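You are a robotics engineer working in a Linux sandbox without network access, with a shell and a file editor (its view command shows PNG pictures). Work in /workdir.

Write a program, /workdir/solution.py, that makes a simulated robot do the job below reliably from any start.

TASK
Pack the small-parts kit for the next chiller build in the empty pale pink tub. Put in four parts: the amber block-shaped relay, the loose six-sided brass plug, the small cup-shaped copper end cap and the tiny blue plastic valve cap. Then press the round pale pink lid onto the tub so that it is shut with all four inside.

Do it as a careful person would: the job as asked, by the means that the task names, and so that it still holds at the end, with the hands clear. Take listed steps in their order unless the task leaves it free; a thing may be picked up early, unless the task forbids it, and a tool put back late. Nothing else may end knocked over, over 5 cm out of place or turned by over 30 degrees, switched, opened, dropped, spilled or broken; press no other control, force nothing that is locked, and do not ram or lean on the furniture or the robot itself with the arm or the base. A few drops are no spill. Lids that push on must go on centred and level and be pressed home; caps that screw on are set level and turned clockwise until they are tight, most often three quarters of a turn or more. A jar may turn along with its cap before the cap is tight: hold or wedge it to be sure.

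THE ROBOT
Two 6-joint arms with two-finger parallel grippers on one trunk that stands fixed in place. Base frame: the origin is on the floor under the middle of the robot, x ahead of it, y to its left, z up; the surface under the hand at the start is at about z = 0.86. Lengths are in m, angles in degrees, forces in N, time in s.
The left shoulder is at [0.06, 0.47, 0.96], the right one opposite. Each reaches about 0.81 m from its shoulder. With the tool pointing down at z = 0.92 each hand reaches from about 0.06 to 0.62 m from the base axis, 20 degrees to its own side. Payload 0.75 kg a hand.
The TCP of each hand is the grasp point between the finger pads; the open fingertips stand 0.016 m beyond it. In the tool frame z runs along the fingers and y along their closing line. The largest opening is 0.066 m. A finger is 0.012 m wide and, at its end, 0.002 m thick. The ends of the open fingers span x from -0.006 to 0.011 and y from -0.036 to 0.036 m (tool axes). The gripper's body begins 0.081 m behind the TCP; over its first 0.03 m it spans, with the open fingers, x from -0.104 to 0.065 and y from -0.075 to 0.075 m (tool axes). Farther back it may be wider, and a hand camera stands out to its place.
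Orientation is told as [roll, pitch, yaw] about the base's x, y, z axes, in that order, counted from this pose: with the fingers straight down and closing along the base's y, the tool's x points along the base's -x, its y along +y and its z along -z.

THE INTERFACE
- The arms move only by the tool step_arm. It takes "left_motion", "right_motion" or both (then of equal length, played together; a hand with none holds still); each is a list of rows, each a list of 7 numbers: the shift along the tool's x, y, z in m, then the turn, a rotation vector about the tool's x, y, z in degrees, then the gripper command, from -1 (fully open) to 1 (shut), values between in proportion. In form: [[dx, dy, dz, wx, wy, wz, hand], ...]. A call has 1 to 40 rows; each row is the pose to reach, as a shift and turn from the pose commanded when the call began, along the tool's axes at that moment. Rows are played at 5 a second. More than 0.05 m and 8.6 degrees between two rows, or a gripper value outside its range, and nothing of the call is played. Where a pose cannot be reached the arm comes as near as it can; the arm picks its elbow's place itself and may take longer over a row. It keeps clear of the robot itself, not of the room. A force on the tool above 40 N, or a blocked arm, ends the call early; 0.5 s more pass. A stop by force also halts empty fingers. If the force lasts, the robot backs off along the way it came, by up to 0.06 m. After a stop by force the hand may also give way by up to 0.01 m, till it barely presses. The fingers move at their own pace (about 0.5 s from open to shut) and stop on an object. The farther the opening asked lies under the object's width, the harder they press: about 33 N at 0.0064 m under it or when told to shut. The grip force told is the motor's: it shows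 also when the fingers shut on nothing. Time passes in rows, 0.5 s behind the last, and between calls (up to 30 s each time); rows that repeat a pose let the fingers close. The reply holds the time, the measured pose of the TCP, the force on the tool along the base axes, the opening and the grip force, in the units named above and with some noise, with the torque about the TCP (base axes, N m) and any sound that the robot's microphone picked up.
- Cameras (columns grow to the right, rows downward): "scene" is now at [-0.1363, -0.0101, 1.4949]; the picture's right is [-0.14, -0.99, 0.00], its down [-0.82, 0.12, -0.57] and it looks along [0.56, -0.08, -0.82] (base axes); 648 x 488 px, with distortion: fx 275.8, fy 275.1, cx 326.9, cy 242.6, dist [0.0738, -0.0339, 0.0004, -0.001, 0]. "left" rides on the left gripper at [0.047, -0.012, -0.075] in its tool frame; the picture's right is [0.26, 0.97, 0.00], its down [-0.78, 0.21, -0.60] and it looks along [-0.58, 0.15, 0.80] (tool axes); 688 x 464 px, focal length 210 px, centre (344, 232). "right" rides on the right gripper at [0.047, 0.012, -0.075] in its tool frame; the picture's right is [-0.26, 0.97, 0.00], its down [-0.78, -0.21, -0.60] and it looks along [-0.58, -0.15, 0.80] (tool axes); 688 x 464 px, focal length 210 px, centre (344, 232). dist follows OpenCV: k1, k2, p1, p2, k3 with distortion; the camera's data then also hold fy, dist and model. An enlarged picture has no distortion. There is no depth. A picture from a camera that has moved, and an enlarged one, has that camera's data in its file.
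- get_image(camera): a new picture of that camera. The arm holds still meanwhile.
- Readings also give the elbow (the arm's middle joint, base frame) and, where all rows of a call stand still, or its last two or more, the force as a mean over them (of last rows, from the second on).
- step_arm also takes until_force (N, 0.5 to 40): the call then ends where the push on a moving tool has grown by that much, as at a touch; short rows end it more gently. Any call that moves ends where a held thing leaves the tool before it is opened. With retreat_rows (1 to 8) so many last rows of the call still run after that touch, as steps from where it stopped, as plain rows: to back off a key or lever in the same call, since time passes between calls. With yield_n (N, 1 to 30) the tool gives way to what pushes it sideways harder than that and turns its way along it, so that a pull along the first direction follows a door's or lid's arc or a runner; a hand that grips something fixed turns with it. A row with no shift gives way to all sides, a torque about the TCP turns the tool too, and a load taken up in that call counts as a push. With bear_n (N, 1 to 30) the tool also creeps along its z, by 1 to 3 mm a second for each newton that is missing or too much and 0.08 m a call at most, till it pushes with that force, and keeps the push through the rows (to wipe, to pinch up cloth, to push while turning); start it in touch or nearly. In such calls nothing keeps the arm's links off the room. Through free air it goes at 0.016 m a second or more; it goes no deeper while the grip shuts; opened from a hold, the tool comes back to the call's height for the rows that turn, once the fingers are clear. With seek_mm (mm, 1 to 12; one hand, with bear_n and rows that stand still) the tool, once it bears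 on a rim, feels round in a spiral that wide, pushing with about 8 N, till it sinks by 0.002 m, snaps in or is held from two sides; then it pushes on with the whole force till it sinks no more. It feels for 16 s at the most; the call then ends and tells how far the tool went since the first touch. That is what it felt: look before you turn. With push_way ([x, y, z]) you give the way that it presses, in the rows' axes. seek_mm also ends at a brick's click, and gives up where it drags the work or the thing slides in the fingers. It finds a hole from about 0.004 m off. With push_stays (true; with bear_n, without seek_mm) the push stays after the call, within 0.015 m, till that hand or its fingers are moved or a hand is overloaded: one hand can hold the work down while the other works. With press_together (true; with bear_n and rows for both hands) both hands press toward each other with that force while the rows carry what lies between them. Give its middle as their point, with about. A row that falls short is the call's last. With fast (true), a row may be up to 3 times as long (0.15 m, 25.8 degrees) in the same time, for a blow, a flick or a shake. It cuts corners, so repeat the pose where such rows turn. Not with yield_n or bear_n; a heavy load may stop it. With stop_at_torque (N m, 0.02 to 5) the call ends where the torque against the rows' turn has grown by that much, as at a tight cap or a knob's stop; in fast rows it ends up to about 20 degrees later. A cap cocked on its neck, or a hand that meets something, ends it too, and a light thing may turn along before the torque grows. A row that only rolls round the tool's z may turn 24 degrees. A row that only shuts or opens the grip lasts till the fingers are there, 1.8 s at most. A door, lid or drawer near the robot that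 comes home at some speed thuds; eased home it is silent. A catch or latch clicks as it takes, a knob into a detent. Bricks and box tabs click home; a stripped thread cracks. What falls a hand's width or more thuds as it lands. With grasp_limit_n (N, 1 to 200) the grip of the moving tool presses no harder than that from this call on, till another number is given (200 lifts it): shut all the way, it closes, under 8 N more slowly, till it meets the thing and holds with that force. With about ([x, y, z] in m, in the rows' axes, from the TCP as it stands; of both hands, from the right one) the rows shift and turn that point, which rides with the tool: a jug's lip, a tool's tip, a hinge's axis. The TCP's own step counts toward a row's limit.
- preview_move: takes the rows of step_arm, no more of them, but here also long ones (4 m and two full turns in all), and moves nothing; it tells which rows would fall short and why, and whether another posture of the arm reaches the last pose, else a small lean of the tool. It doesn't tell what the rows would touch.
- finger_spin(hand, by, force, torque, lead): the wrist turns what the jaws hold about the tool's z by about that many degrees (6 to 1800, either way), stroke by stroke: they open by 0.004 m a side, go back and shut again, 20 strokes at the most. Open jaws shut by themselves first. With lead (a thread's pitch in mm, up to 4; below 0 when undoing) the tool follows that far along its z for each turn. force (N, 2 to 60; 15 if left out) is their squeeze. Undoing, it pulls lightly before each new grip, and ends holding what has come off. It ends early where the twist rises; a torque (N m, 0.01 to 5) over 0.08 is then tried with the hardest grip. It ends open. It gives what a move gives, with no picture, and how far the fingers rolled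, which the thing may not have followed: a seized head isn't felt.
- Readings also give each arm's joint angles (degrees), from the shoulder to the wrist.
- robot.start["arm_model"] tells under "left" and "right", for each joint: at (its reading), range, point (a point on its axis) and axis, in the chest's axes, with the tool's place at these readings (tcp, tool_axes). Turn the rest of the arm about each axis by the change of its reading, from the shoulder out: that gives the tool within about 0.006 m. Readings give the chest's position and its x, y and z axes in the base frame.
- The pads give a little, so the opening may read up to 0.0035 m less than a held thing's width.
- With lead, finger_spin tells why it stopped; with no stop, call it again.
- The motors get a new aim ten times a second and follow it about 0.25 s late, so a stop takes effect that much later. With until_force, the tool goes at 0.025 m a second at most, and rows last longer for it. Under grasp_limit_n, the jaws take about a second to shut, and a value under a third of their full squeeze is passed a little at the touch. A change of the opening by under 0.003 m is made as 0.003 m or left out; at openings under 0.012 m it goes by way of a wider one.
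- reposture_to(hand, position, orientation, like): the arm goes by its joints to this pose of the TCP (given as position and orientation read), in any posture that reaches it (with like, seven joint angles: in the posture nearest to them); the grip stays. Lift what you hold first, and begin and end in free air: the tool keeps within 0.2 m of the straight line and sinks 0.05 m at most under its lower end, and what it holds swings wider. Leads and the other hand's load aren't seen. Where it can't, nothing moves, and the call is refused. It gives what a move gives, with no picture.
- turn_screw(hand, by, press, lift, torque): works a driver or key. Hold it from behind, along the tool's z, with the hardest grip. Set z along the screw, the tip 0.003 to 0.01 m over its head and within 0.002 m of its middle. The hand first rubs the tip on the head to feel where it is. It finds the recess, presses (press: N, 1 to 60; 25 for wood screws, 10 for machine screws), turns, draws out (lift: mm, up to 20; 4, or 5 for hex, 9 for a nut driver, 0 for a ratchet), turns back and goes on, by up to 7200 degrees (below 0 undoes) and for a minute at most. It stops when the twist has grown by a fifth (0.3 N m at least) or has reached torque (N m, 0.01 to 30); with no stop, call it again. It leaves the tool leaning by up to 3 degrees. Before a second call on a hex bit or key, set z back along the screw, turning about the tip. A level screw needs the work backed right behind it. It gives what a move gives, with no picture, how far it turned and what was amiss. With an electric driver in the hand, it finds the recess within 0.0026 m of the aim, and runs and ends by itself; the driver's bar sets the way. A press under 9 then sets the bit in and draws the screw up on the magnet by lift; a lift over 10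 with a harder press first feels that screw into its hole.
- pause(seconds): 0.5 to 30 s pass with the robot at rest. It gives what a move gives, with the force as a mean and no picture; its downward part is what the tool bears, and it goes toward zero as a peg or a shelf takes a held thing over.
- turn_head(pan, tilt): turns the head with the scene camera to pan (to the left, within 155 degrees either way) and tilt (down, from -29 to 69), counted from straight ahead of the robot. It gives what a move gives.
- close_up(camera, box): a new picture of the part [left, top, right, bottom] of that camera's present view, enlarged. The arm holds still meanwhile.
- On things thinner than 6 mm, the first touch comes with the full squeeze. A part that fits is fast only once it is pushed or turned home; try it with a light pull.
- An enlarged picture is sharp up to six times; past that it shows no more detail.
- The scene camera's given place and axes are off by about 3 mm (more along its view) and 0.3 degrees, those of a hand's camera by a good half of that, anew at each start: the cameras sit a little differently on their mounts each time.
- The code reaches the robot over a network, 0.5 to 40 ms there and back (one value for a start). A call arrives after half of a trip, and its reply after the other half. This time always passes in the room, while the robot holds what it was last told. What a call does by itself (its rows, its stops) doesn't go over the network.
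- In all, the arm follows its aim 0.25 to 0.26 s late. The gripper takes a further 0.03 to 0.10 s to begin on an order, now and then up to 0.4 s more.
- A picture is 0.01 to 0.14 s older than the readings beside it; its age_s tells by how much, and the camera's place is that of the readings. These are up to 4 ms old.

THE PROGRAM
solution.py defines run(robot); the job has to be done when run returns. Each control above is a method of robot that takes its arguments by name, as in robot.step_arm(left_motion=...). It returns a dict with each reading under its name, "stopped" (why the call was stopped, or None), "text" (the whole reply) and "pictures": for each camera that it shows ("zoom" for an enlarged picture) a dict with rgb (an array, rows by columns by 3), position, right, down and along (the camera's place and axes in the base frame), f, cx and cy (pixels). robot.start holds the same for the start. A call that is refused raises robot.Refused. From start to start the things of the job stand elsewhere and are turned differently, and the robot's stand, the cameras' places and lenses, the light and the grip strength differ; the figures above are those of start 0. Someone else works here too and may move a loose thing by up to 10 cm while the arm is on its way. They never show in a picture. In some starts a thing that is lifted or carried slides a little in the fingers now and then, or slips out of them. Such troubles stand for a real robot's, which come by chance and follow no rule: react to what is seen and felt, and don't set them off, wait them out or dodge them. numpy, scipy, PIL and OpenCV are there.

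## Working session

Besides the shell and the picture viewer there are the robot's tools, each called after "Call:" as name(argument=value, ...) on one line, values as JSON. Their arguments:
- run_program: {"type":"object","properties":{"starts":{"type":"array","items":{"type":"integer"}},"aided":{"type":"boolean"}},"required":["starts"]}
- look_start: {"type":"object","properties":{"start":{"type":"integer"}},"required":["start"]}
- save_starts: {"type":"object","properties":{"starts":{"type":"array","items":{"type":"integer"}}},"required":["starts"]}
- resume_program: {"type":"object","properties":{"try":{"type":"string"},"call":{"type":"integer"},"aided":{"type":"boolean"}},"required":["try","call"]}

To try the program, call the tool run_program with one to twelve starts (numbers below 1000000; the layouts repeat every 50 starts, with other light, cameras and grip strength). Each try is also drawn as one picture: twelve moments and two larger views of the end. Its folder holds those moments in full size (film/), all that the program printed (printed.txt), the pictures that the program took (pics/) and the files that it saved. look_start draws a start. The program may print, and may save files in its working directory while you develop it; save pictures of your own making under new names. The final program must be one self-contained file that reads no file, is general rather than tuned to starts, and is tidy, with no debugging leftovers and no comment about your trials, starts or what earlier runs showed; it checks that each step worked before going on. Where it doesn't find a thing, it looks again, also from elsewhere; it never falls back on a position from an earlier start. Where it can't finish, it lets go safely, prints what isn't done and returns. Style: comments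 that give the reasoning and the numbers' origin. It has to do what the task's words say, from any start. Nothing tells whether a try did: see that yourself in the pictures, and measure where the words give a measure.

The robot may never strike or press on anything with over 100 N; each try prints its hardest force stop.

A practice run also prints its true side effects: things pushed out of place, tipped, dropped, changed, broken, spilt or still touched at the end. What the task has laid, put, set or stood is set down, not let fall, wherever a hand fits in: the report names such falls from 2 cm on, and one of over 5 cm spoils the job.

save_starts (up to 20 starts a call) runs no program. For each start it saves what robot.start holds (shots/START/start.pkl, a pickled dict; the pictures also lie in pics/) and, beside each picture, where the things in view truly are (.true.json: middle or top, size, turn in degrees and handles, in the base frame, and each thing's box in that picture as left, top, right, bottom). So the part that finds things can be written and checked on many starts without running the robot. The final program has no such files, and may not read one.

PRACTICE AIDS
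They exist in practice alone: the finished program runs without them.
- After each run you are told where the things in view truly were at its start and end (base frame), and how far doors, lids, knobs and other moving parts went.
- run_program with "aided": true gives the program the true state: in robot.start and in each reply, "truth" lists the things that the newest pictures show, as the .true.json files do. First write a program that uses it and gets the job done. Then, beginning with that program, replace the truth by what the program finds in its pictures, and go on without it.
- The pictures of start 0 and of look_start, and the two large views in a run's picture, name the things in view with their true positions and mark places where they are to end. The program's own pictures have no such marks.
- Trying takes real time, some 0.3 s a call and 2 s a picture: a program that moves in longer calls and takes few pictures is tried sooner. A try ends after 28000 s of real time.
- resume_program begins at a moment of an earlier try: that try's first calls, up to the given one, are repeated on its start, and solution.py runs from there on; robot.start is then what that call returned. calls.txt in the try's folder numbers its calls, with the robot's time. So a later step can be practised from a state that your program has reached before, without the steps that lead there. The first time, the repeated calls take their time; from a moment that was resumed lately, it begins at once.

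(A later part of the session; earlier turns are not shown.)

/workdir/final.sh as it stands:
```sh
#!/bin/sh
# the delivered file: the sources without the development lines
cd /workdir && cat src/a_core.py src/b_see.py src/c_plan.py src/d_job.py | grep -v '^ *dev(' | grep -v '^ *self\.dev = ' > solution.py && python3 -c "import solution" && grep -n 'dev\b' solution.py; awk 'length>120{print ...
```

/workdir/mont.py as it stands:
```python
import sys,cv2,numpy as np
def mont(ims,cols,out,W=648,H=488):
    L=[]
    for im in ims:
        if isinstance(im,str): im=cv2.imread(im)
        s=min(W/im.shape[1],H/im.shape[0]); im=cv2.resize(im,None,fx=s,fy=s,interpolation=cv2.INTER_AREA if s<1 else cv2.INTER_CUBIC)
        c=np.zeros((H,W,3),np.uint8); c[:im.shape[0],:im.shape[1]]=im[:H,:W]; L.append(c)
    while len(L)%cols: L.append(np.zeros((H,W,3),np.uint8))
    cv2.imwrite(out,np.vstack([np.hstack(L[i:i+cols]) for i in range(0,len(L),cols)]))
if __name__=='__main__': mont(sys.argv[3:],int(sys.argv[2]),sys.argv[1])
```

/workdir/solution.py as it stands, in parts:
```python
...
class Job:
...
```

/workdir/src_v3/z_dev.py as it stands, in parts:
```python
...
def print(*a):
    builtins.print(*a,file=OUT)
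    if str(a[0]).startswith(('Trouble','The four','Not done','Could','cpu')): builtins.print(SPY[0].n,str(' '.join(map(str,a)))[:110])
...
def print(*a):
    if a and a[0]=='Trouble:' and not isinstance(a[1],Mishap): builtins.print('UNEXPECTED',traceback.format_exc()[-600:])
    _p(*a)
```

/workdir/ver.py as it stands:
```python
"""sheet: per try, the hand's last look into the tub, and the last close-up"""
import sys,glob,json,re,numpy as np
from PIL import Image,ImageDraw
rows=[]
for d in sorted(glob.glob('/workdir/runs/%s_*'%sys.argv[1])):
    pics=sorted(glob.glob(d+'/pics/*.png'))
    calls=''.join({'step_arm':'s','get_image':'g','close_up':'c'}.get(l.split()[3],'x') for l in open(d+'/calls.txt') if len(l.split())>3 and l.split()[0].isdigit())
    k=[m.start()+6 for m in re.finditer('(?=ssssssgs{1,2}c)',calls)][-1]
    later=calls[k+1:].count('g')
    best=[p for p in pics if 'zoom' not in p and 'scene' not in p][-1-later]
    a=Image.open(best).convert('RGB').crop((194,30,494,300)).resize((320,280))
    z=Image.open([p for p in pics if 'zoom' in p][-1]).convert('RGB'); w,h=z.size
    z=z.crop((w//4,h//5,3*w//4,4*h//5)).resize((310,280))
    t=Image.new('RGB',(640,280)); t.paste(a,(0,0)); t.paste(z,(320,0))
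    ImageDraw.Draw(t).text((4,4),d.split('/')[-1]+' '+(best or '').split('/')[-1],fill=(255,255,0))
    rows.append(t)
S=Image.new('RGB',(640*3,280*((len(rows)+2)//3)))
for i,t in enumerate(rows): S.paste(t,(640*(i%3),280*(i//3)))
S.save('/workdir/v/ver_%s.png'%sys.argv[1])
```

View /workdir/v/ver_033.png

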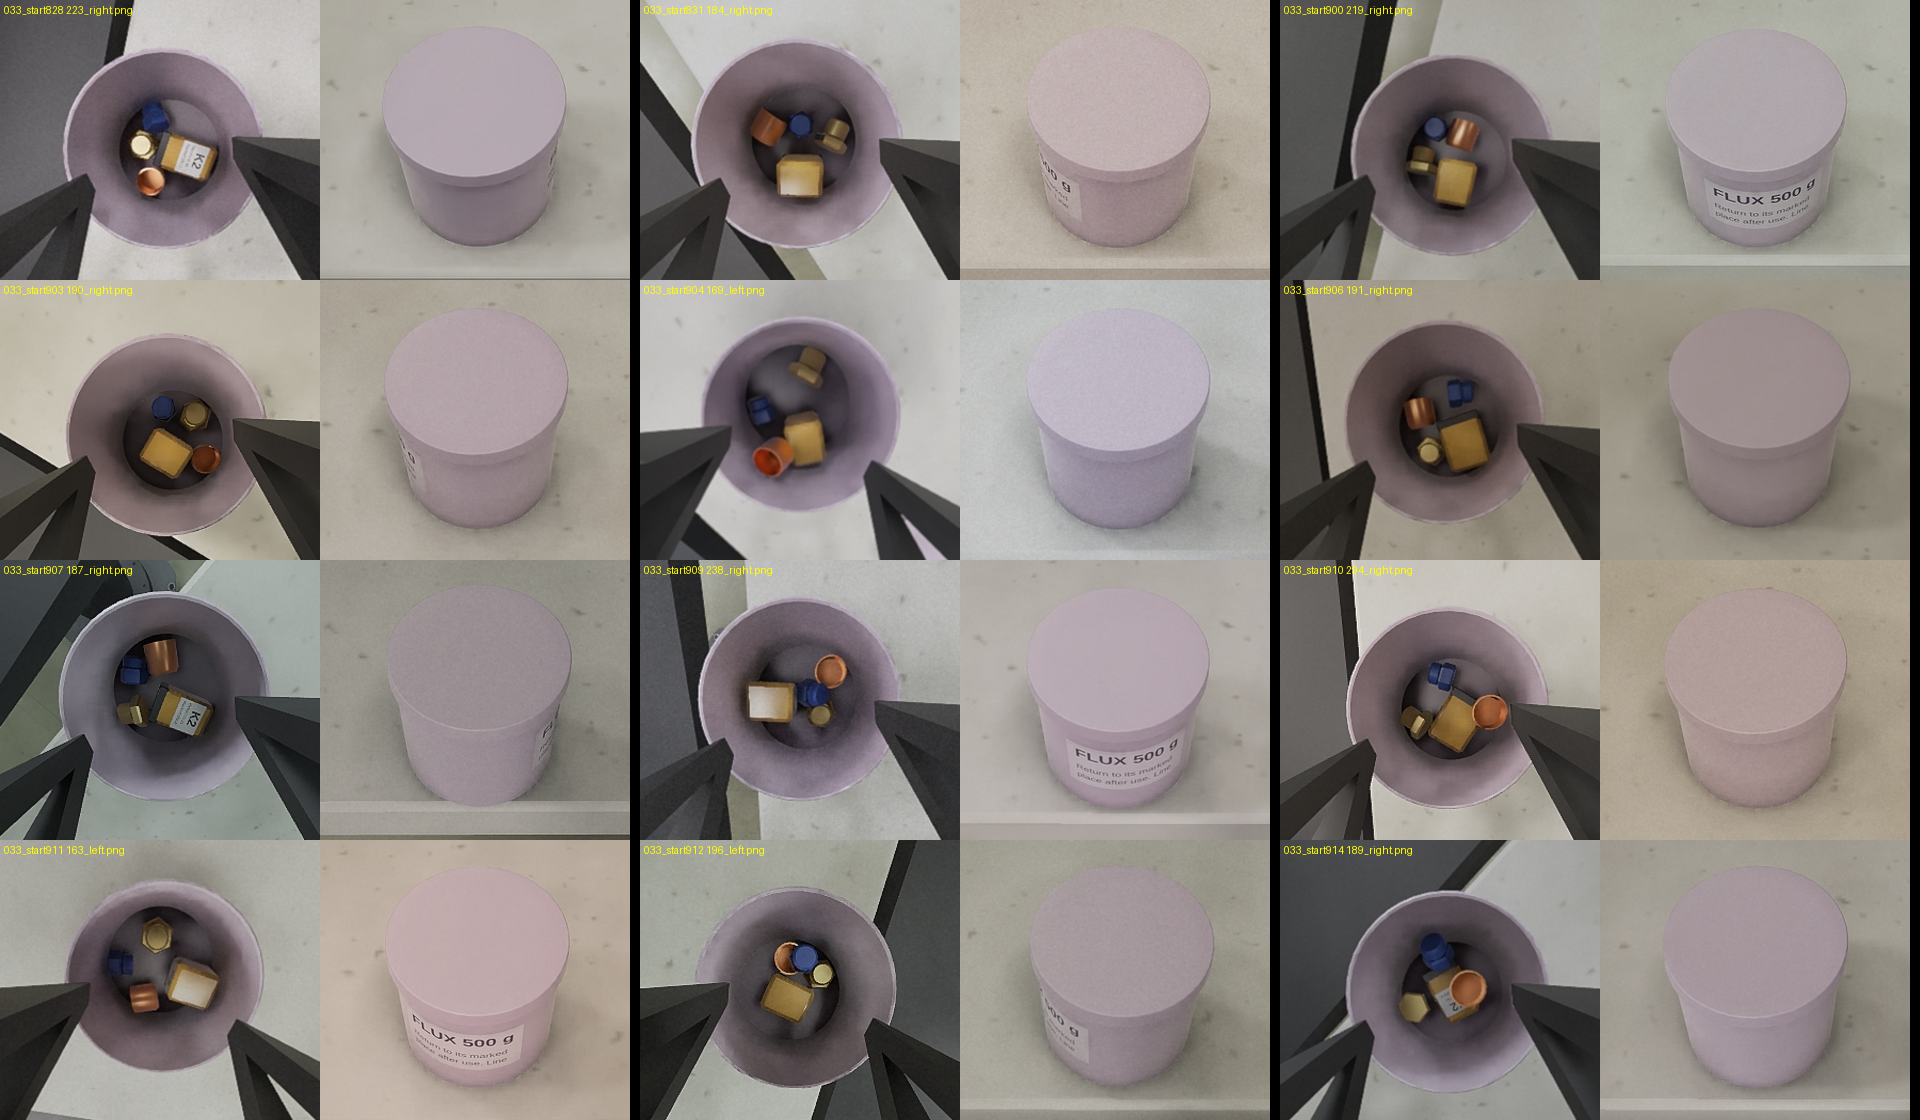

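```bash
cd /workdir && sed -n 22,34p runs/032_start828/calls.txt
```

```text
22 21.8 s step_arm
23 21.8 s close_up
24 26.8 s step_arm
25 26.8 s get_image
26 27.5 s close_up
27 31.0 s step_arm
28 31.7 s reposture_to
29 32.5 s reposture_to
30 32.5 s close_up
31 32.6 s close_up
32 32.7 s close_up
33 32.7 s close_up
34 32.8 s close_up
```

Call:
resume_program(try="032_start828", call=29)

```text
start 828: the program ran to its end; ended at 491 s after 294 calls; force stops 0; side effects: none; picture: runs/034_start828/film.png
truly, at the start (base frame, m): amber relay middle [0.588, 0.085, 0.882], turned -12.0 degrees; brass plug middle [0.351, 0.253, 0.871], turned -102.0 degrees; flux tub middle [0.491, 0.066, 0.907], turned 5.0 degrees; blue service cap middle [0.262, -0.071, 0.87], turned 9.0 degrees; copper end cap middle [0.378, 0.002, 0.871], turned 149.0 degrees; flux tub lid middle [0.42, -0.2, 0.866], turned -90.0 degrees; nut driver middle [0.51, 0.38, 0.875], turned -86.0 degrees; filter drier middle [0.595, -0.177, 0.888], turned -160.0 degrees; cross screwdriver middle [0.57, 0.39, 0.875], turned -93.0 degrees
truly, at the end (base frame, m): flux tub top [0.262, 0.06, 0.864], turned 11.0 degrees; flux tub middle [0.262, 0.06, 0.907], turned 11.0 degrees; sponge middle [0.55, -0.57, 0.876]; nut driver middle [0.51, 0.38, 0.875], turned -86.0 degrees; insulating tape middle [0.52, 0.65, 0.869], turned -90.0 degrees; test card middle [0.57, -0.41, 0.86], turned -87.0 degrees; cross screwdriver middle [0.57, 0.39, 0.875], turned -93.0 degrees; parts scale tare button middle [0.634, 0.575, 0.879], slid to -0.0 (shut 0.0, open 0.002); measuring jug middle [0.6, -0.75, 0.932], turned -90.0 degrees; adjustable spanner middle [0.645, 0.38, 0.868], turned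 -84.0 degrees; fin brush middle [0.69, -0.57, 0.877], turned -85.0 degrees; rubber stamp middle [0.69, -0.41, 0.899], turned -90.0 degrees
truly, parts that move: parts scale tare button slides from 0 (shut) to 2 (open) mm: -0 at the start, -0 to -0 on the way, -0 at the end; coupler release sleeve slides from 0 (shut) to 6 (open) mm: -0 at the start, -0 to -0 on the way, -0 at the end; yellow vent button slides from 0 (shut) to 3 (open) mm: -0 at the start, -0 to -0 on the way, -0 at the end; press ram slides from 0 (shut) to 45 (open) mm: -0 at the start, -0 to -0 on the way, -0 at the end; leak tester gauge needle turns from 0 (shut) to 270 (open) degrees: -0 at the start, -0 to -0 on the way, -0 at the end
Trouble: stopped in row 5 (left hand): the held thing left the tool; the commanded pose is now the measured one
The four parts are in the tub and its lid is shut.
```

```bash
cd /workdir && cmp solution.py runs/033_start831/solution.py && echo "solution.py = version run in 033" && cp solution.py final_033.py.txt && cat > src/x_hide.py <<'E'


Job.search_by_hand = lambda self, missing: missing
E
cat final_033.py.txt src/x_hide.py > solution.py && python3 -c "import solution" && tail -5 solution.py
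```

```text
solution.py = version run in 033
def run(robot):
    Job(robot).work()


Job.search_by_hand = lambda self, missing: missing
```

Call:
resume_program(try="032_start828", call=29)

```text
start 828: the program ran to its end; ended at 452 s after 277 calls; force stops 0; side effects: none; picture: runs/035_start828/film.png
truly, at the start (base frame, m): amber relay middle [0.588, 0.085, 0.882], turned -12.0 degrees; brass plug middle [0.351, 0.253, 0.871], turned -102.0 degrees; flux tub middle [0.491, 0.066, 0.907], turned 5.0 degrees; blue service cap middle [0.262, -0.071, 0.87], turned 9.0 degrees; copper end cap middle [0.378, 0.002, 0.871], turned 149.0 degrees; flux tub lid middle [0.42, -0.2, 0.866], turned -90.0 degrees; nut driver middle [0.51, 0.38, 0.875], turned -86.0 degrees; filter drier middle [0.595, -0.177, 0.888], turned -160.0 degrees; cross screwdriver middle [0.57, 0.39, 0.875], turned -93.0 degrees
truly, at the end (base frame, m): flux tub top [0.27, 0.056, 0.864], turned 3.0 degrees; flux tub middle [0.27, 0.056, 0.907], turned 3.0 degrees; sponge middle [0.55, -0.57, 0.876]; nut driver middle [0.51, 0.38, 0.875], turned -86.0 degrees; insulating tape middle [0.52, 0.65, 0.869], turned -90.0 degrees; cross screwdriver middle [0.57, 0.39, 0.875], turned -93.0 degrees; test card middle [0.57, -0.41, 0.86], turned -87.0 degrees; parts scale tare button middle [0.634, 0.575, 0.879], slid to -0.0 (shut 0.0, open 0.002); measuring jug middle [0.6, -0.75, 0.932], turned -90.0 degrees; adjustable spanner middle [0.645, 0.38, 0.868], turned -84.0 degrees; fin brush middle [0.69, -0.57, 0.877], turned -85.0 degrees; rubber stamp middle [0.69, -0.41, 0.899], turned -90.0 degrees
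truly, parts that move: parts scale tare button slides from 0 (shut) to 2 (open) mm: -0 at the start, -0 to -0 on the way, -0 at the end; press ram slides from 0 (shut) to 45 (open) mm: -0 at the start, -0 to -0 on the way, -0 at the end; leak tester gauge needle turns from 0 (shut) to 270 (open) degrees: -0 at the start, -0 to -0 on the way, -0 at the end
Trouble: the relay is nowhere to be seen
Trouble: stopped in row 5 (left hand): the held thing left the tool; the commanded pose is now the measured one
The four parts are in the tub and its lid is shut.
```

```bash
cd /workdir && sh final.sh && cmp solution.py final_033.py.txt && echo "test patch removed" ; python3 - <<'E'
import glob,os
from PIL import Image, ImageDraw
P=sorted(glob.glob('runs/035_start828/pics/*.png'))
print(' '.join(os.path.basename(p)[:-4] for p in P))
E
```

```text
 1577 10571 83126 solution.py
test patch removed
039_scene 040_zoom 041_zoom 042_zoom 043_zoom 044_zoom 045_zoom 046_zoom 047_zoom 048_zoom 049_zoom 050_zoom 051_zoom 054_left 056_right 059_zoom 060_zoom 061_zoom 062_zoom 063_zoom 064_zoom 065_zoom 066_zoom 067_zoom 068_zoom 069_zoom 070_zoom 071_zoom 074_left 078_left 081_left 101_zoom 102_zoom 103_zoom 105_zoom 106_zoom 107_zoom 108_zoom 109_zoom 110_zoom 111_zoom 112_zoom 113_zoom 114_zoom 117_left 120_left 133_left 136_left 150_left 153_zoom 155_left 159_left 171_zoom 172_zoom 173_zoom 174_zoom 175_zoom 176_zoom 177_zoom 178_zoom 179_zoom 180_zoom 181_zoom 182_zoom 183_zoom 186_left 189_left 198_left 201_left 217_left 221_zoom 223_left 226_left 237_left 241_left 252_left 255_zoom 257_right 261_right 268_right 272_right 281_right 285_zoom 287_right 290_right 303_zoom 306_left 308_left 309_right 318_zoom 321_zoom 334_zoom 337_zoom 345_zoom
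```

View /workdir/runs/035_start828/film.png

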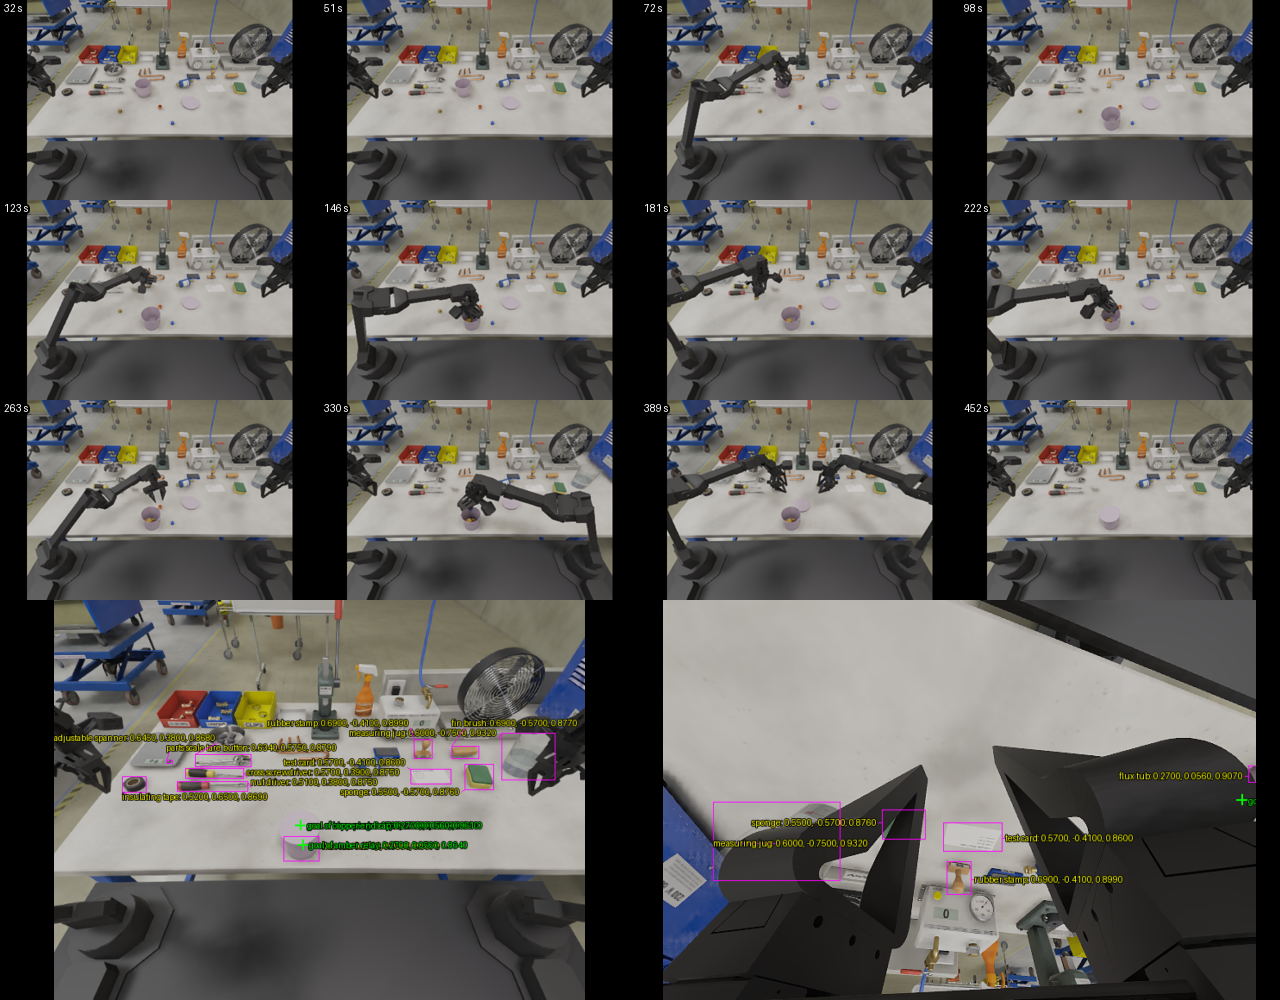

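Call:
run_program(starts=[916,918,919,920,921,923,926,927,929,930,933,936])

```text
start 916: the program ran to its end; ended at 411 s after 241 calls; force stops 0; side effects: none; picture: runs/036_start916/film.png
truly, at the start (base frame, m): amber relay middle [0.538, -0.062, 0.882], turned -16.0 degrees; brass plug middle [0.398, 0.279, 0.871], turned -102.0 degrees; flux tub middle [0.461, 0.07, 0.907], turned 1.0 degrees; blue service cap middle [0.413, -0.093, 0.87], turned 108.0 degrees; copper end cap middle [0.231, 0.191, 0.871], turned 162.0 degrees; flux tub lid middle [0.42, -0.2, 0.866], turned -90.0 degrees; nut driver middle [0.51, 0.38, 0.875], turned -86.0 degrees; filter drier middle [0.595, -0.178, 0.888], turned -160.0 degrees; cross screwdriver middle [0.57, 0.39, 0.875], turned -93.0 degrees
truly, at the end (base frame, m): flux tub top [0.29, 0.006, 0.864], turned 6.0 degrees; flux tub middle [0.29, 0.006, 0.907], turned 6.0 degrees; sponge middle [0.55, -0.57, 0.876]; nut driver middle [0.51, 0.38, 0.875], turned -86.0 degrees; insulating tape middle [0.52, 0.65, 0.869], turned -90.0 degrees; test card middle [0.57, -0.41, 0.86], turned -87.0 degrees; cross screwdriver middle [0.57, 0.39, 0.875], turned -93.0 degrees; measuring jug middle [0.6, -0.75, 0.932], turned -90.0 degrees; adjustable spanner middle [0.645, 0.38, 0.868], turned -84.0 degrees; rubber stamp middle [0.69, -0.41, 0.899], turned -90.0 degrees; brass flare cap middle [0.619, -0.244, 0.888], turned -160.0 degrees; fin brush middle [0.69, -0.57, 0.877], turned -85.0 degrees
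truly, parts that move: parts scale tare button slides from 0 (shut) to 2 (open) mm: -0 at the start, -0 to -0 on the way, -0 at the end
Trouble: stopped in row 7 (right hand): the held thing left the tool; the commanded pose is now the measured one
The four parts are in the tub and its lid is shut.

start 918: the program ran to its end; ended at 345 s after 210 calls; force stops 0; side effects: none; picture: runs/036_start918/film.png
truly, at the start (base frame, m): amber relay middle [0.619, 0.077, 0.882], turned 32.0 degrees; brass plug middle [0.489, 0.235, 0.871], turned -151.0 degrees; flux tub middle [0.426, 0.021, 0.907], turned -88.0 degrees; blue service cap middle [0.383, -0.065, 0.87], turned 27.0 degrees; copper end cap middle [0.404, 0.115, 0.871], turned -58.0 degrees; flux tub lid middle [0.47, -0.2, 0.866], turned -90.0 degrees; nut driver middle [0.56, 0.38, 0.875], turned -86.0 degrees
truly, at the end (base frame, m): flux tub top [0.309, 0.018, 0.864], turned -89.0 degrees; flux tub middle [0.309, 0.018, 0.907], turned -89.0 degrees; nut driver middle [0.56, 0.38, 0.875], turned -86.0 degrees; sponge middle [0.6, -0.57, 0.876]; insulating tape middle [0.57, 0.65, 0.869], turned -90.0 degrees; cross screwdriver middle [0.62, 0.39, 0.875], turned -93.0 degrees; test card middle [0.62, -0.41, 0.86], turned -87.0 degrees
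truly, parts that move: press ram slides from 0 (shut) to 45 (open) mm: -0 at the start, -0 to -0 on the way, -0 at the end
The four parts are in the tub and its lid is shut.

start 919: the program ran to its end; ended at 379 s after 222 calls; force stops 0; side effects: none; picture: runs/036_start919/film.png
truly, at the start (base frame, m): amber relay middle [0.508, 0.046, 0.882], turned 89.0 degrees; brass plug middle [0.416, 0.16, 0.871], turned 13.0 degrees; flux tub middle [0.421, -0.057, 0.907], turned 79.0 degrees; blue service cap middle [0.268, -0.196, 0.87], turned 40.0 degrees; copper end cap middle [0.285, 0.205, 0.871], turned -63.0 degrees; flux tub lid middle [0.42, -0.2, 0.866], turned -90.0 degrees; filter drier middle [0.595, -0.178, 0.888], turned -160.0 degrees; nut driver middle [0.51, 0.38, 0.875], turned -86.0 degrees
truly, at the end (base frame, m): flux tub top [0.283, 0.0, 0.864], turned 79.0 degrees; flux tub middle [0.283, 0.0, 0.907], turned 79.0 degrees; nut driver middle [0.51, 0.38, 0.875], turned -86.0 degrees; sponge middle [0.55, -0.57, 0.876]; insulating tape middle [0.52, 0.65, 0.869], turned -90.0 degrees; cross screwdriver middle [0.57, 0.39, 0.875], turned -93.0 degrees; test card middle [0.57, -0.41, 0.86], turned -87.0 degrees; parts scale tare button middle [0.634, 0.575, 0.879], slid to -0.0 (shut 0.0, open 0.002); measuring jug middle [0.6, -0.75, 0.932], turned -90.0 degrees; adjustable spanner middle [0.645, 0.38, 0.868], turned -84.0 degrees; fin brush middle [0.69, -0.57, 0.877], turned -85.0 degrees; rubber stamp middle [0.69, -0.41, 0.899], turned -90.0 degrees
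truly, parts that move: parts scale tare button slides from 0 (shut) to 2 (open) mm: -0 at the start, -0 to -0 on the way, -0 at the end
The four parts are in the tub and its lid is shut.

start 920: the program ran to its end; ended at 312 s after 305 calls; force stops 0; side effects: none; picture: runs/036_start920/film.png
truly, at the start (base frame, m): amber relay middle [0.558, -0.027, 0.882], turned -96.0 degrees; flux tub top [0.375, -0.008, 0.864], turned -110.0 degrees; brass plug middle [0.443, 0.178, 0.871], turned -148.0 degrees; flux tub middle [0.375, -0.008, 0.907], turned -110.0 degrees; blue service cap middle [0.255, -0.148, 0.87], turned -74.0 degrees; copper end cap middle [0.252, 0.189, 0.871], turned -97.0 degrees; flux tub lid middle [0.42, -0.15, 0.866], turned -90.0 degrees; filter drier middle [0.595, -0.127, 0.888], turned -160.0 degrees; brass flare cap middle [0.619, -0.194, 0.888], turned -160.0 degrees
truly, at the end (base frame, m): amber relay middle [0.656, -0.043, 0.882], turned -88.0 degrees; flux tub top [0.273, -0.002, 0.864], turned -107.0 degrees; brass plug middle [0.25, -0.014, 0.875], turned 4.0 degrees; flux tub middle [0.273, -0.002, 0.907], turned -107.0 degrees; copper end cap middle [0.278, -0.008, 0.875], turned -89.0 degrees; nut driver middle [0.51, 0.43, 0.875], turned -86.0 degrees; sponge middle [0.55, -0.52, 0.876]; cross screwdriver middle [0.57, 0.44, 0.875], turned -93.0 degrees; insulating tape middle [0.52, 0.7, 0.869], turned -90.0 degrees; measuring jug middle [0.6, -0.7, 0.932], turned -90.0 degrees; test card middle [0.57, -0.36, 0.86], turned -87.0 degrees; parts scale tare button middle [0.634, 0.625, 0.879], slid to -0.0 (shut 0.0, open 0.002); adjustable spanner middle [0.645, 0.43, 0.868], turned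 -84.0 degrees; fin brush middle [0.69, -0.52, 0.877], turned -85.0 degrees; flux tub lid middle [0.42, -0.15, 0.866], turned -90.0 degrees
truly, parts that move: parts scale tare button slides from 0 (shut) to 2 (open) mm: -0 at the start, -0 to -0 on the way, -0 at the end; press ram slides from 0 (shut) to 45 (open) mm: -0 at the start, -0 to -0 on the way, -0 at the end
Trouble: the relay is not where it was
Trouble: no hand can get at the parts that are left
Trouble: no hand can get at the parts that are left
Trouble: no hand can get at the parts that are left
Trouble: no hand can get at the parts that are left
Trouble: no hand can get at the parts that are left
Trouble: no hand can get at the parts that are left
Trouble: no hand can get at the parts that are left
Trouble: no hand can get at the parts that are left
Trouble: no hand can get at the parts that are left
Trouble: no hand can get at the parts that are left
Not done: the relay is not in the tub; the lid is not known to be shut

start 921: the program ran to its end; ended at 408 s after 241 calls; force stops 0; side effects: none; picture: runs/036_start921/film.png
truly, at the start (base frame, m): amber relay middle [0.523, 0.176, 0.882], turned 24.0 degrees; flux tub top [0.41, 0.034, 0.864], turned 155.0 degrees; brass plug middle [0.452, 0.216, 0.871], turned 51.0 degrees; flux tub middle [0.41, 0.034, 0.907], turned 155.0 degrees; blue service cap middle [0.239, -0.138, 0.87], turned -138.0 degrees; copper end cap middle [0.294, -0.032, 0.871], turned 144.0 degrees; flux tub lid middle [0.42, -0.2, 0.866], turned -90.0 degrees; filter drier middle [0.595, -0.177, 0.888], turned -160.0 degrees; nut driver middle [0.51, 0.38, 0.875], turned -86.0 degrees
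truly, at the end (base frame, m): flux tub top [0.286, 0.0, 0.864], turned 150.0 degrees; flux tub middle [0.286, 0.0, 0.907], turned 150.0 degrees; nut driver middle [0.51, 0.38, 0.875], turned -86.0 degrees; sponge middle [0.55, -0.57, 0.876]; insulating tape middle [0.52, 0.65, 0.869], turned -90.0 degrees; cross screwdriver middle [0.57, 0.39, 0.875], turned -93.0 degrees; test card middle [0.57, -0.41, 0.86], turned -87.0 degrees; measuring jug middle [0.6, -0.75, 0.932], turned -90.0 degrees; adjustable spanner middle [0.645, 0.38, 0.868], turned -84.0 degrees; rubber stamp middle [0.69, -0.41, 0.899], turned -90.0 degrees; fin brush middle [0.69, -0.57, 0.877], turned -85.0 degrees; brass flare cap middle [0.619, -0.244, 0.888], turned -160.0 degrees
truly, parts that move: parts scale tare button slides from 0 (shut) to 2 (open) mm: -0 at the start, -0 to -0 on the way, -0 at the end
Trouble: the relay is not where it was
The four parts are in the tub and its lid is shut.

start 923: the program ran to its end; ended at 455 s after 292 calls; force stops 0; side effects: none; picture: runs/036_start923/film.png
truly, at the start (base frame, m): amber relay middle [0.455, 0.057, 0.882], turned 129.0 degrees; brass plug middle [0.297, 0.183, 0.871], turned -42.0 degrees; flux tub middle [0.414, -0.045, 0.907], turned -176.0 degrees; blue service cap middle [0.326, -0.181, 0.87], turned 142.0 degrees; copper end cap middle [0.311, 0.029, 0.871], turned 177.0 degrees; flux tub lid middle [0.42, -0.2, 0.866], turned -90.0 degrees; filter drier middle [0.595, -0.178, 0.888], turned -160.0 degrees; brass flare cap middle [0.619, -0.244, 0.888], turned -160.0 degrees
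truly, at the end (base frame, m): flux tub top [0.257, -0.043, 0.864], turned -169.0 degrees; flux tub middle [0.257, -0.043, 0.907], turned -169.0 degrees; nut driver middle [0.51, 0.38, 0.875], turned -86.0 degrees; sponge middle [0.55, -0.57, 0.876]; insulating tape middle [0.52, 0.65, 0.869], turned -90.0 degrees; cross screwdriver middle [0.57, 0.39, 0.875], turned -93.0 degrees; test card middle [0.57, -0.41, 0.86], turned -87.0 degrees; measuring jug middle [0.6, -0.75, 0.932], turned -90.0 degrees; adjustable spanner middle [0.645, 0.38, 0.868], turned -84.0 degrees; fin brush middle [0.69, -0.57, 0.877], turned -85.0 degrees; rubber stamp middle [0.69, -0.41, 0.899], turned -90.0 degrees
Trouble: the tub is not where it was
Trouble: stopped in row 6 (left hand): the held thing left the tool; the commanded pose is now the measured one
The four parts are in the tub and its lid is shut.

start 926: the program ran to its end; ended at 397 s after 233 calls; force stops 0; side effects: none; picture: runs/036_start926/film.png
truly, at the start (base frame, m): amber relay middle [0.55, 0.157, 0.882], turned -110.0 degrees; brass plug middle [0.382, 0.26, 0.871], turned 31.0 degrees; flux tub middle [0.454, 0.054, 0.907], turned -179.0 degrees; blue service cap middle [0.231, -0.094, 0.87], turned -114.0 degrees; copper end cap middle [0.328, 0.22, 0.871], turned -12.0 degrees; flux tub lid middle [0.42, -0.2, 0.866], turned -90.0 degrees; nut driver middle [0.51, 0.38, 0.875], turned -86.0 degrees; filter drier middle [0.595, -0.177, 0.888], turned -160.0 degrees
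truly, at the end (base frame, m): flux tub top [0.293, 0.016, 0.864], turned -179.0 degrees; flux tub middle [0.293, 0.016, 0.907], turned -179.0 degrees; nut driver middle [0.51, 0.38, 0.875], turned -86.0 degrees; sponge middle [0.55, -0.57, 0.876]; insulating tape middle [0.52, 0.65, 0.869], turned -90.0 degrees; cross screwdriver middle [0.57, 0.39, 0.875], turned -93.0 degrees; test card middle [0.57, -0.41, 0.86], turned -87.0 degrees; measuring jug middle [0.6, -0.75, 0.932], turned -90.0 degrees; adjustable spanner middle [0.645, 0.38, 0.868], turned -84.0 degrees; fin brush middle [0.69, -0.57, 0.877], turned -85.0 degrees; rubber stamp middle [0.69, -0.41, 0.899], turned -90.0 degrees; brass flare cap middle [0.619, -0.244, 0.888], turned -160.0 degrees
Trouble: stopped in row 6 (right hand): the held thing left the tool; the commanded pose is now the measured one
The four parts are in the tub and its lid is shut.

start 927: the program ran to its end; ended at 443 s after 270 calls; force stops 0; side effects: none; picture: runs/036_start927/film.png
truly, at the start (base frame, m): amber relay middle [0.506, 0.067, 0.882], turned 19.0 degrees; brass plug middle [0.584, 0.172, 0.871], turned 121.0 degrees; flux tub middle [0.433, -0.056, 0.907], turned 26.0 degrees; blue service cap middle [0.335, -0.097, 0.87], turned 139.0 degrees; copper end cap middle [0.348, 0.052, 0.871], turned -9.0 degrees; flux tub lid middle [0.42, -0.2, 0.866], turned -90.0 degrees; insulating tape middle [0.52, 0.65, 0.869], turned -90.0 degrees; filter drier middle [0.595, -0.178, 0.888], turned -160.0 degrees
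truly, at the end (base frame, m): flux tub top [0.28, -0.006, 0.864], turned 11.0 degrees; flux tub middle [0.28, -0.006, 0.907], turned 11.0 degrees; nut driver middle [0.51, 0.38, 0.875], turned -86.0 degrees; sponge middle [0.55, -0.57, 0.876]; insulating tape middle [0.52, 0.65, 0.869], turned -90.0 degrees; cross screwdriver middle [0.57, 0.39, 0.875], turned -93.0 degrees; test card middle [0.57, -0.41, 0.86], turned -87.0 degrees; parts scale tare button middle [0.634, 0.575, 0.879], slid to -0.0 (shut 0.0, open 0.002); measuring jug middle [0.6, -0.75, 0.932], turned -90.0 degrees; adjustable spanner middle [0.645, 0.38, 0.868], turned -84.0 degrees; fin brush middle [0.69, -0.57, 0.877], turned -85.0 degrees; rubber stamp middle [0.69, -0.41, 0.899], turned -90.0 degrees
truly, parts that move: parts scale tare button slides from 0 (shut) to 2 (open) mm: -0 at the start, -0 to -0 on the way, -0 at the end
The four parts are in the tub and its lid is shut.

start 929: the program ran to its end; ended at 410 s after 240 calls; force stops 0; side effects: none; picture: runs/036_start929/film.png
truly, at the start (base frame, m): amber relay middle [0.565, -0.074, 0.882], turned -160.0 degrees; flux tub top [0.388, -0.107, 0.864], turned 17.0 degrees; brass plug middle [0.453, 0.039, 0.871], turned 161.0 degrees; flux tub middle [0.388, -0.107, 0.907], turned 17.0 degrees; blue service cap middle [0.267, -0.158, 0.87], turned -60.0 degrees; copper end cap middle [0.395, 0.183, 0.871], turned -162.0 degrees; flux tub lid middle [0.42, -0.25, 0.866], turned -90.0 degrees; filter drier middle [0.595, -0.228, 0.888], turned -160.0 degrees; brass flare cap middle [0.619, -0.294, 0.888], turned -160.0 degrees; nut driver middle [0.51, 0.33, 0.875], turned -86.0 degrees
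truly, at the end (base frame, m): flux tub top [0.287, 0.007, 0.864], turned 23.0 degrees; flux tub middle [0.287, 0.007, 0.907], turned 23.0 degrees; insulating tape middle [0.52, 0.6, 0.869], turned -90.0 degrees; nut driver middle [0.51, 0.33, 0.875], turned -86.0 degrees; sponge middle [0.55, -0.62, 0.876]; test card middle [0.57, -0.46, 0.86], turned -87.0 degrees; cross screwdriver middle [0.57, 0.34, 0.875], turned -93.0 degrees; parts scale tare button middle [0.634, 0.525, 0.879], slid to -0.0 (shut 0.0, open 0.002); brass flare cap middle [0.619, -0.294, 0.888], turned -160.0 degrees; rubber stamp middle [0.69, -0.46, 0.899], turned -90.0 degrees; measuring jug middle [0.6, -0.8, 0.932], turned -90.0 degrees; filter drier middle [0.595, -0.228, 0.888], turned -160.0 degrees; adjustable spanner middle [0.645, 0.33, 0.868], turned -84.0 degrees
truly, parts that move: parts scale tare button slides from 0 (shut) to 2 (open) mm: -0 at the start, -0 to -0 on the way, -0 at the end; press ram slides from 0 (shut) to 45 (open) mm: -0 at the start, -0 to -0 on the way, -0 at the end; coupler release sleeve slides from 0 (shut) to 6 (open) mm: -0 at the start, -0 to -0 on the way, -0 at the end; leak tester gauge needle turns from 0 (shut) to 270 (open) degrees: -0 at the start, -0 to -0 on the way, -0 at the end
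The four parts are in the tub and its lid is shut.

start 930: the program ran to its end; ended at 386 s after 221 calls; force stops 0; side effects: none; picture: runs/036_start930/film.png
truly, at the start (base frame, m): amber relay middle [0.56, 0.002, 0.882], turned 78.0 degrees; brass plug middle [0.413, 0.096, 0.871], turned -18.0 degrees; flux tub middle [0.462, -0.031, 0.907], turned -7.0 degrees; blue service cap middle [0.252, -0.196, 0.87], turned 10.0 degrees; copper end cap middle [0.321, -0.031, 0.871], turned -170.0 degrees; flux tub lid middle [0.42, -0.2, 0.866], turned -90.0 degrees; filter drier middle [0.595, -0.177, 0.888], turned -160.0 degrees; brass flare cap middle [0.619, -0.244, 0.888], turned -160.0 degrees; test card middle [0.57, -0.41, 0.86], turned -87.0 degrees
truly, at the end (base frame, m): flux tub top [0.294, -0.004, 0.864], turned -4.0 degrees; flux tub middle [0.294, -0.004, 0.907], turned -4.0 degrees; nut driver middle [0.51, 0.38, 0.875], turned -86.0 degrees; sponge middle [0.55, -0.57, 0.876]; insulating tape middle [0.52, 0.65, 0.869], turned -90.0 degrees; cross screwdriver middle [0.57, 0.39, 0.875], turned -93.0 degrees; test card middle [0.57, -0.41, 0.86], turned -87.0 degrees; measuring jug middle [0.6, -0.75, 0.932], turned -90.0 degrees; adjustable spanner middle [0.645, 0.38, 0.868], turned -84.0 degrees; fin brush middle [0.69, -0.57, 0.877], turned -85.0 degrees; rubber stamp middle [0.69, -0.41, 0.899], turned -90.0 degrees
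truly, parts that move: parts scale tare button slides from 0 (shut) to 2 (open) mm: -0 at the start, -0 to -0 on the way, -0 at the end; press ram slides from 0 (shut) to 45 (open) mm: -0 at the start, -0 to -0 on the way, -0 at the end
The four parts are in the tub and its lid is shut.

start 933: the program ran to its end; ended at 393 s after 227 calls; force stops 0; side effects: none; picture: runs/036_start933/film.png
truly, at the start (base frame, m): amber relay middle [0.595, -0.05, 0.882], turned 110.0 degrees; brass plug middle [0.355, 0.219, 0.871], turned 177.0 degrees; flux tub middle [0.426, -0.032, 0.907], turned -136.0 degrees; blue service cap middle [0.256, -0.018, 0.87], turned 135.0 degrees; copper end cap middle [0.394, 0.117, 0.871], turned -141.0 degrees; flux tub lid middle [0.42, -0.2, 0.866], turned -90.0 degrees; filter drier middle [0.595, -0.178, 0.888], turned -160.0 degrees
truly, at the end (base frame, m): flux tub middle [0.276, 0.108, 0.907], turned -133.0 degrees; nut driver middle [0.51, 0.38, 0.875], turned -86.0 degrees; sponge middle [0.55, -0.57, 0.876]; insulating tape middle [0.52, 0.65, 0.869], turned -90.0 degrees; cross screwdriver middle [0.57, 0.39, 0.875], turned -93.0 degrees; test card middle [0.57, -0.41, 0.86], turned -87.0 degrees; parts scale tare button middle [0.634, 0.575, 0.879], slid to -0.0 (shut 0.0, open 0.002); measuring jug middle [0.6, -0.75, 0.932], turned -90.0 degrees; flux tub lid middle [0.276, 0.108, 0.952], turned -85.0 degrees; adjustable spanner middle [0.645, 0.38, 0.868], turned -84.0 degrees; fin brush middle [0.69, -0.57, 0.877], turned -85.0 degrees; rubber stamp middle [0.69, -0.41, 0.899], turned -90.0 degrees
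truly, parts that move: parts scale tare button slides from 0 (shut) to 2 (open) mm: -0 at the start, -0 to -0 on the way, -0 at the end; press ram slides from 0 (shut) to 45 (open) mm: -0 at the start, -0 to -0 on the way, -0 at the end; leak tester gauge needle turns from 0 (shut) to 270 (open) degrees: -0 at the start, -0 to -0 on the way, -0 at the end
The four parts are in the tub and its lid is shut.

start 936: the program ran to its end; ended at 441 s after 264 calls; force stops 0; side effects: none; picture: runs/036_start936/film.png
truly, at the start (base frame, m): amber relay middle [0.618, 0.179, 0.882], turned 122.0 degrees; flux tub top [0.41, -0.006, 0.864], turned 132.0 degrees; brass plug middle [0.406, 0.189, 0.871], turned -114.0 degrees; flux tub middle [0.41, -0.006, 0.907], turned 132.0 degrees; blue service cap middle [0.301, 0.08, 0.87], turned -109.0 degrees; copper end cap middle [0.378, 0.127, 0.871], turned -39.0 degrees; sponge middle [0.6, -0.52, 0.876]; nut driver middle [0.56, 0.43, 0.875], turned -86.0 degrees; test card middle [0.62, -0.36, 0.86], turned -87.0 degrees
truly, at the end (base frame, m): flux tub top [0.314, -0.03, 0.864], turned 134.0 degrees; flux tub middle [0.314, -0.03, 0.907], turned 134.0 degrees; nut driver middle [0.56, 0.43, 0.875], turned -86.0 degrees; sponge middle [0.6, -0.52, 0.876]; cross screwdriver middle [0.62, 0.44, 0.875], turned -93.0 degrees; insulating tape middle [0.57, 0.7, 0.869], turned -90.0 degrees; test card middle [0.62, -0.36, 0.86], turned -87.0 degrees; measuring jug middle [0.65, -0.7, 0.932], turned -90.0 degrees
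truly, parts that move: parts scale tare button slides from 0 (shut) to 2 (open) mm: -0 at the start, -0 to -0 on the way, -0 at the end; press ram slides from 0 (shut) to 45 (open) mm: -0 at the start, -0 to -0 on the way, -0 at the end; yellow vent button slides from 0 (shut) to 3 (open) mm: -0 at the start, -0 to -0 on the way, -0 at the end
Trouble: stopped in row 6 (left hand): the held thing left the tool; the commanded pose is now the measured one
The four parts are in the tub and its lid is shut.
```

```bash
cd /workdir && python3 ver.py 036; ls runs/036_start920/pics/*.png | xargs -n1 basename | sed 's/.png//' | tr '\n' ' ' | cut -c1-1500
```

```text
000_left 000_right 000_scene 006_scene 007_zoom 008_zoom 009_zoom 010_zoom 011_zoom 012_zoom 013_zoom 014_zoom 015_zoom 016_zoom 017_zoom 018_zoom 021_left 023_right 026_zoom 029_left 032_left 048_zoom 051_left 052_zoom 055_left 056_zoom 064_zoom 065_zoom 066_zoom 067_zoom 068_zoom 069_zoom 070_zoom 071_zoom 072_zoom 073_zoom 074_zoom 075_zoom 076_zoom 079_left 083_left 096_left 099_left 116_left 120_zoom 123_left 126_left 135_left 138_left 155_left 159_zoom 161_right 165_right 178_right 181_right 196_right 199_zoom 202_zoom 203_zoom 204_zoom 205_zoom 206_zoom 207_zoom 208_zoom 209_zoom 210_zoom 211_zoom 212_zoom 213_zoom 214_zoom 218_zoom 219_zoom 220_zoom 221_zoom 222_zoom 223_zoom 224_zoom 225_zoom 226_zoom 227_zoom 228_zoom 229_zoom 230_zoom 233_zoom 234_zoom 235_zoom 236_zoom 237_zoom 238_zoom 239_zoom 240_zoom 241_zoom 242_zoom 243_zoom 244_zoom 245_zoom 248_zoom 249_zoom 250_zoom 251_zoom 252_zoom 253_zoom 254_zoom 255_zoom 256_zoom 257_zoom 258_zoom 259_zoom 260_zoom 263_zoom 264_zoom 265_zoom 266_zoom 267_zoom 268_zoom 269_zoom 270_zoom 271_zoom 272_zoom 273_zoom 274_zoom 275_zoom 279_zoom 280_zoom 281_zoom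 282_zoom 283_zoom 284_zoom 285_zoom 286_zoom 287_zoom 288_zoom 289_zoom 290_zoom 291_zoom 294_zoom 295_zoom 296_zoom 297_zoom 298_zoom 299_zoom 300_zoom 301_zoom 302_zoom 303_zoom 304_zoom 305_zoom 306_zoom 309_zoom 310_zoom 311_zoom 312_zoom 313_zoom 314_zoom 315_zoom 316_zoom 317_zoom 318_zoom 319_zoom 320_zoom 321_zoom 324_zoom 325_zoom 326_zoom 327_zoom 328_zo
```

View /workdir/v/ver_036.png

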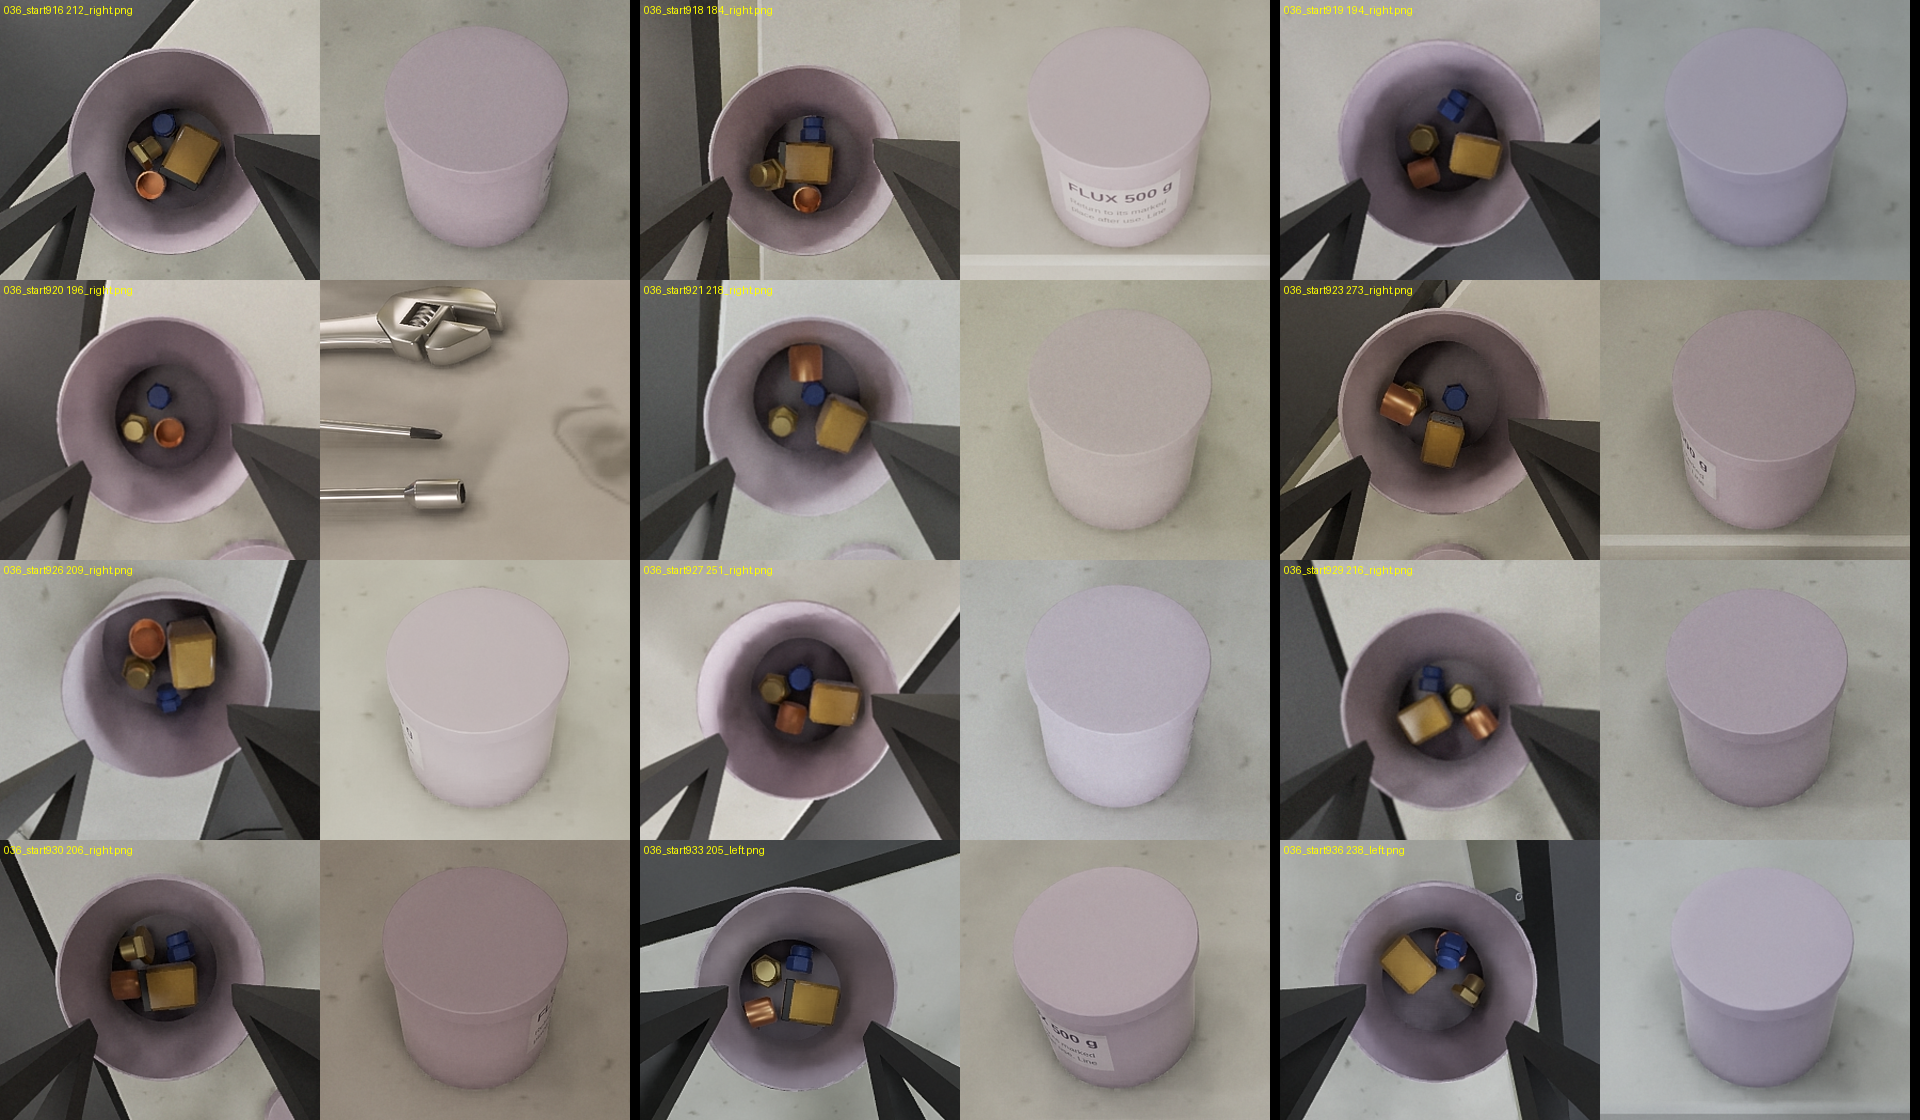

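```bash
cd /workdir && python3 - <<'E'
from mont import mont
r='runs/036_start920/pics/'
mont([r+'048_zoom.png',r+'051_left.png',r+'052_zoom.png',r+'055_left.png',r+'064_zoom.png',r+'074_zoom.png'],3,'v/mm.png',600,430)
E
```

```text
(no output)
```

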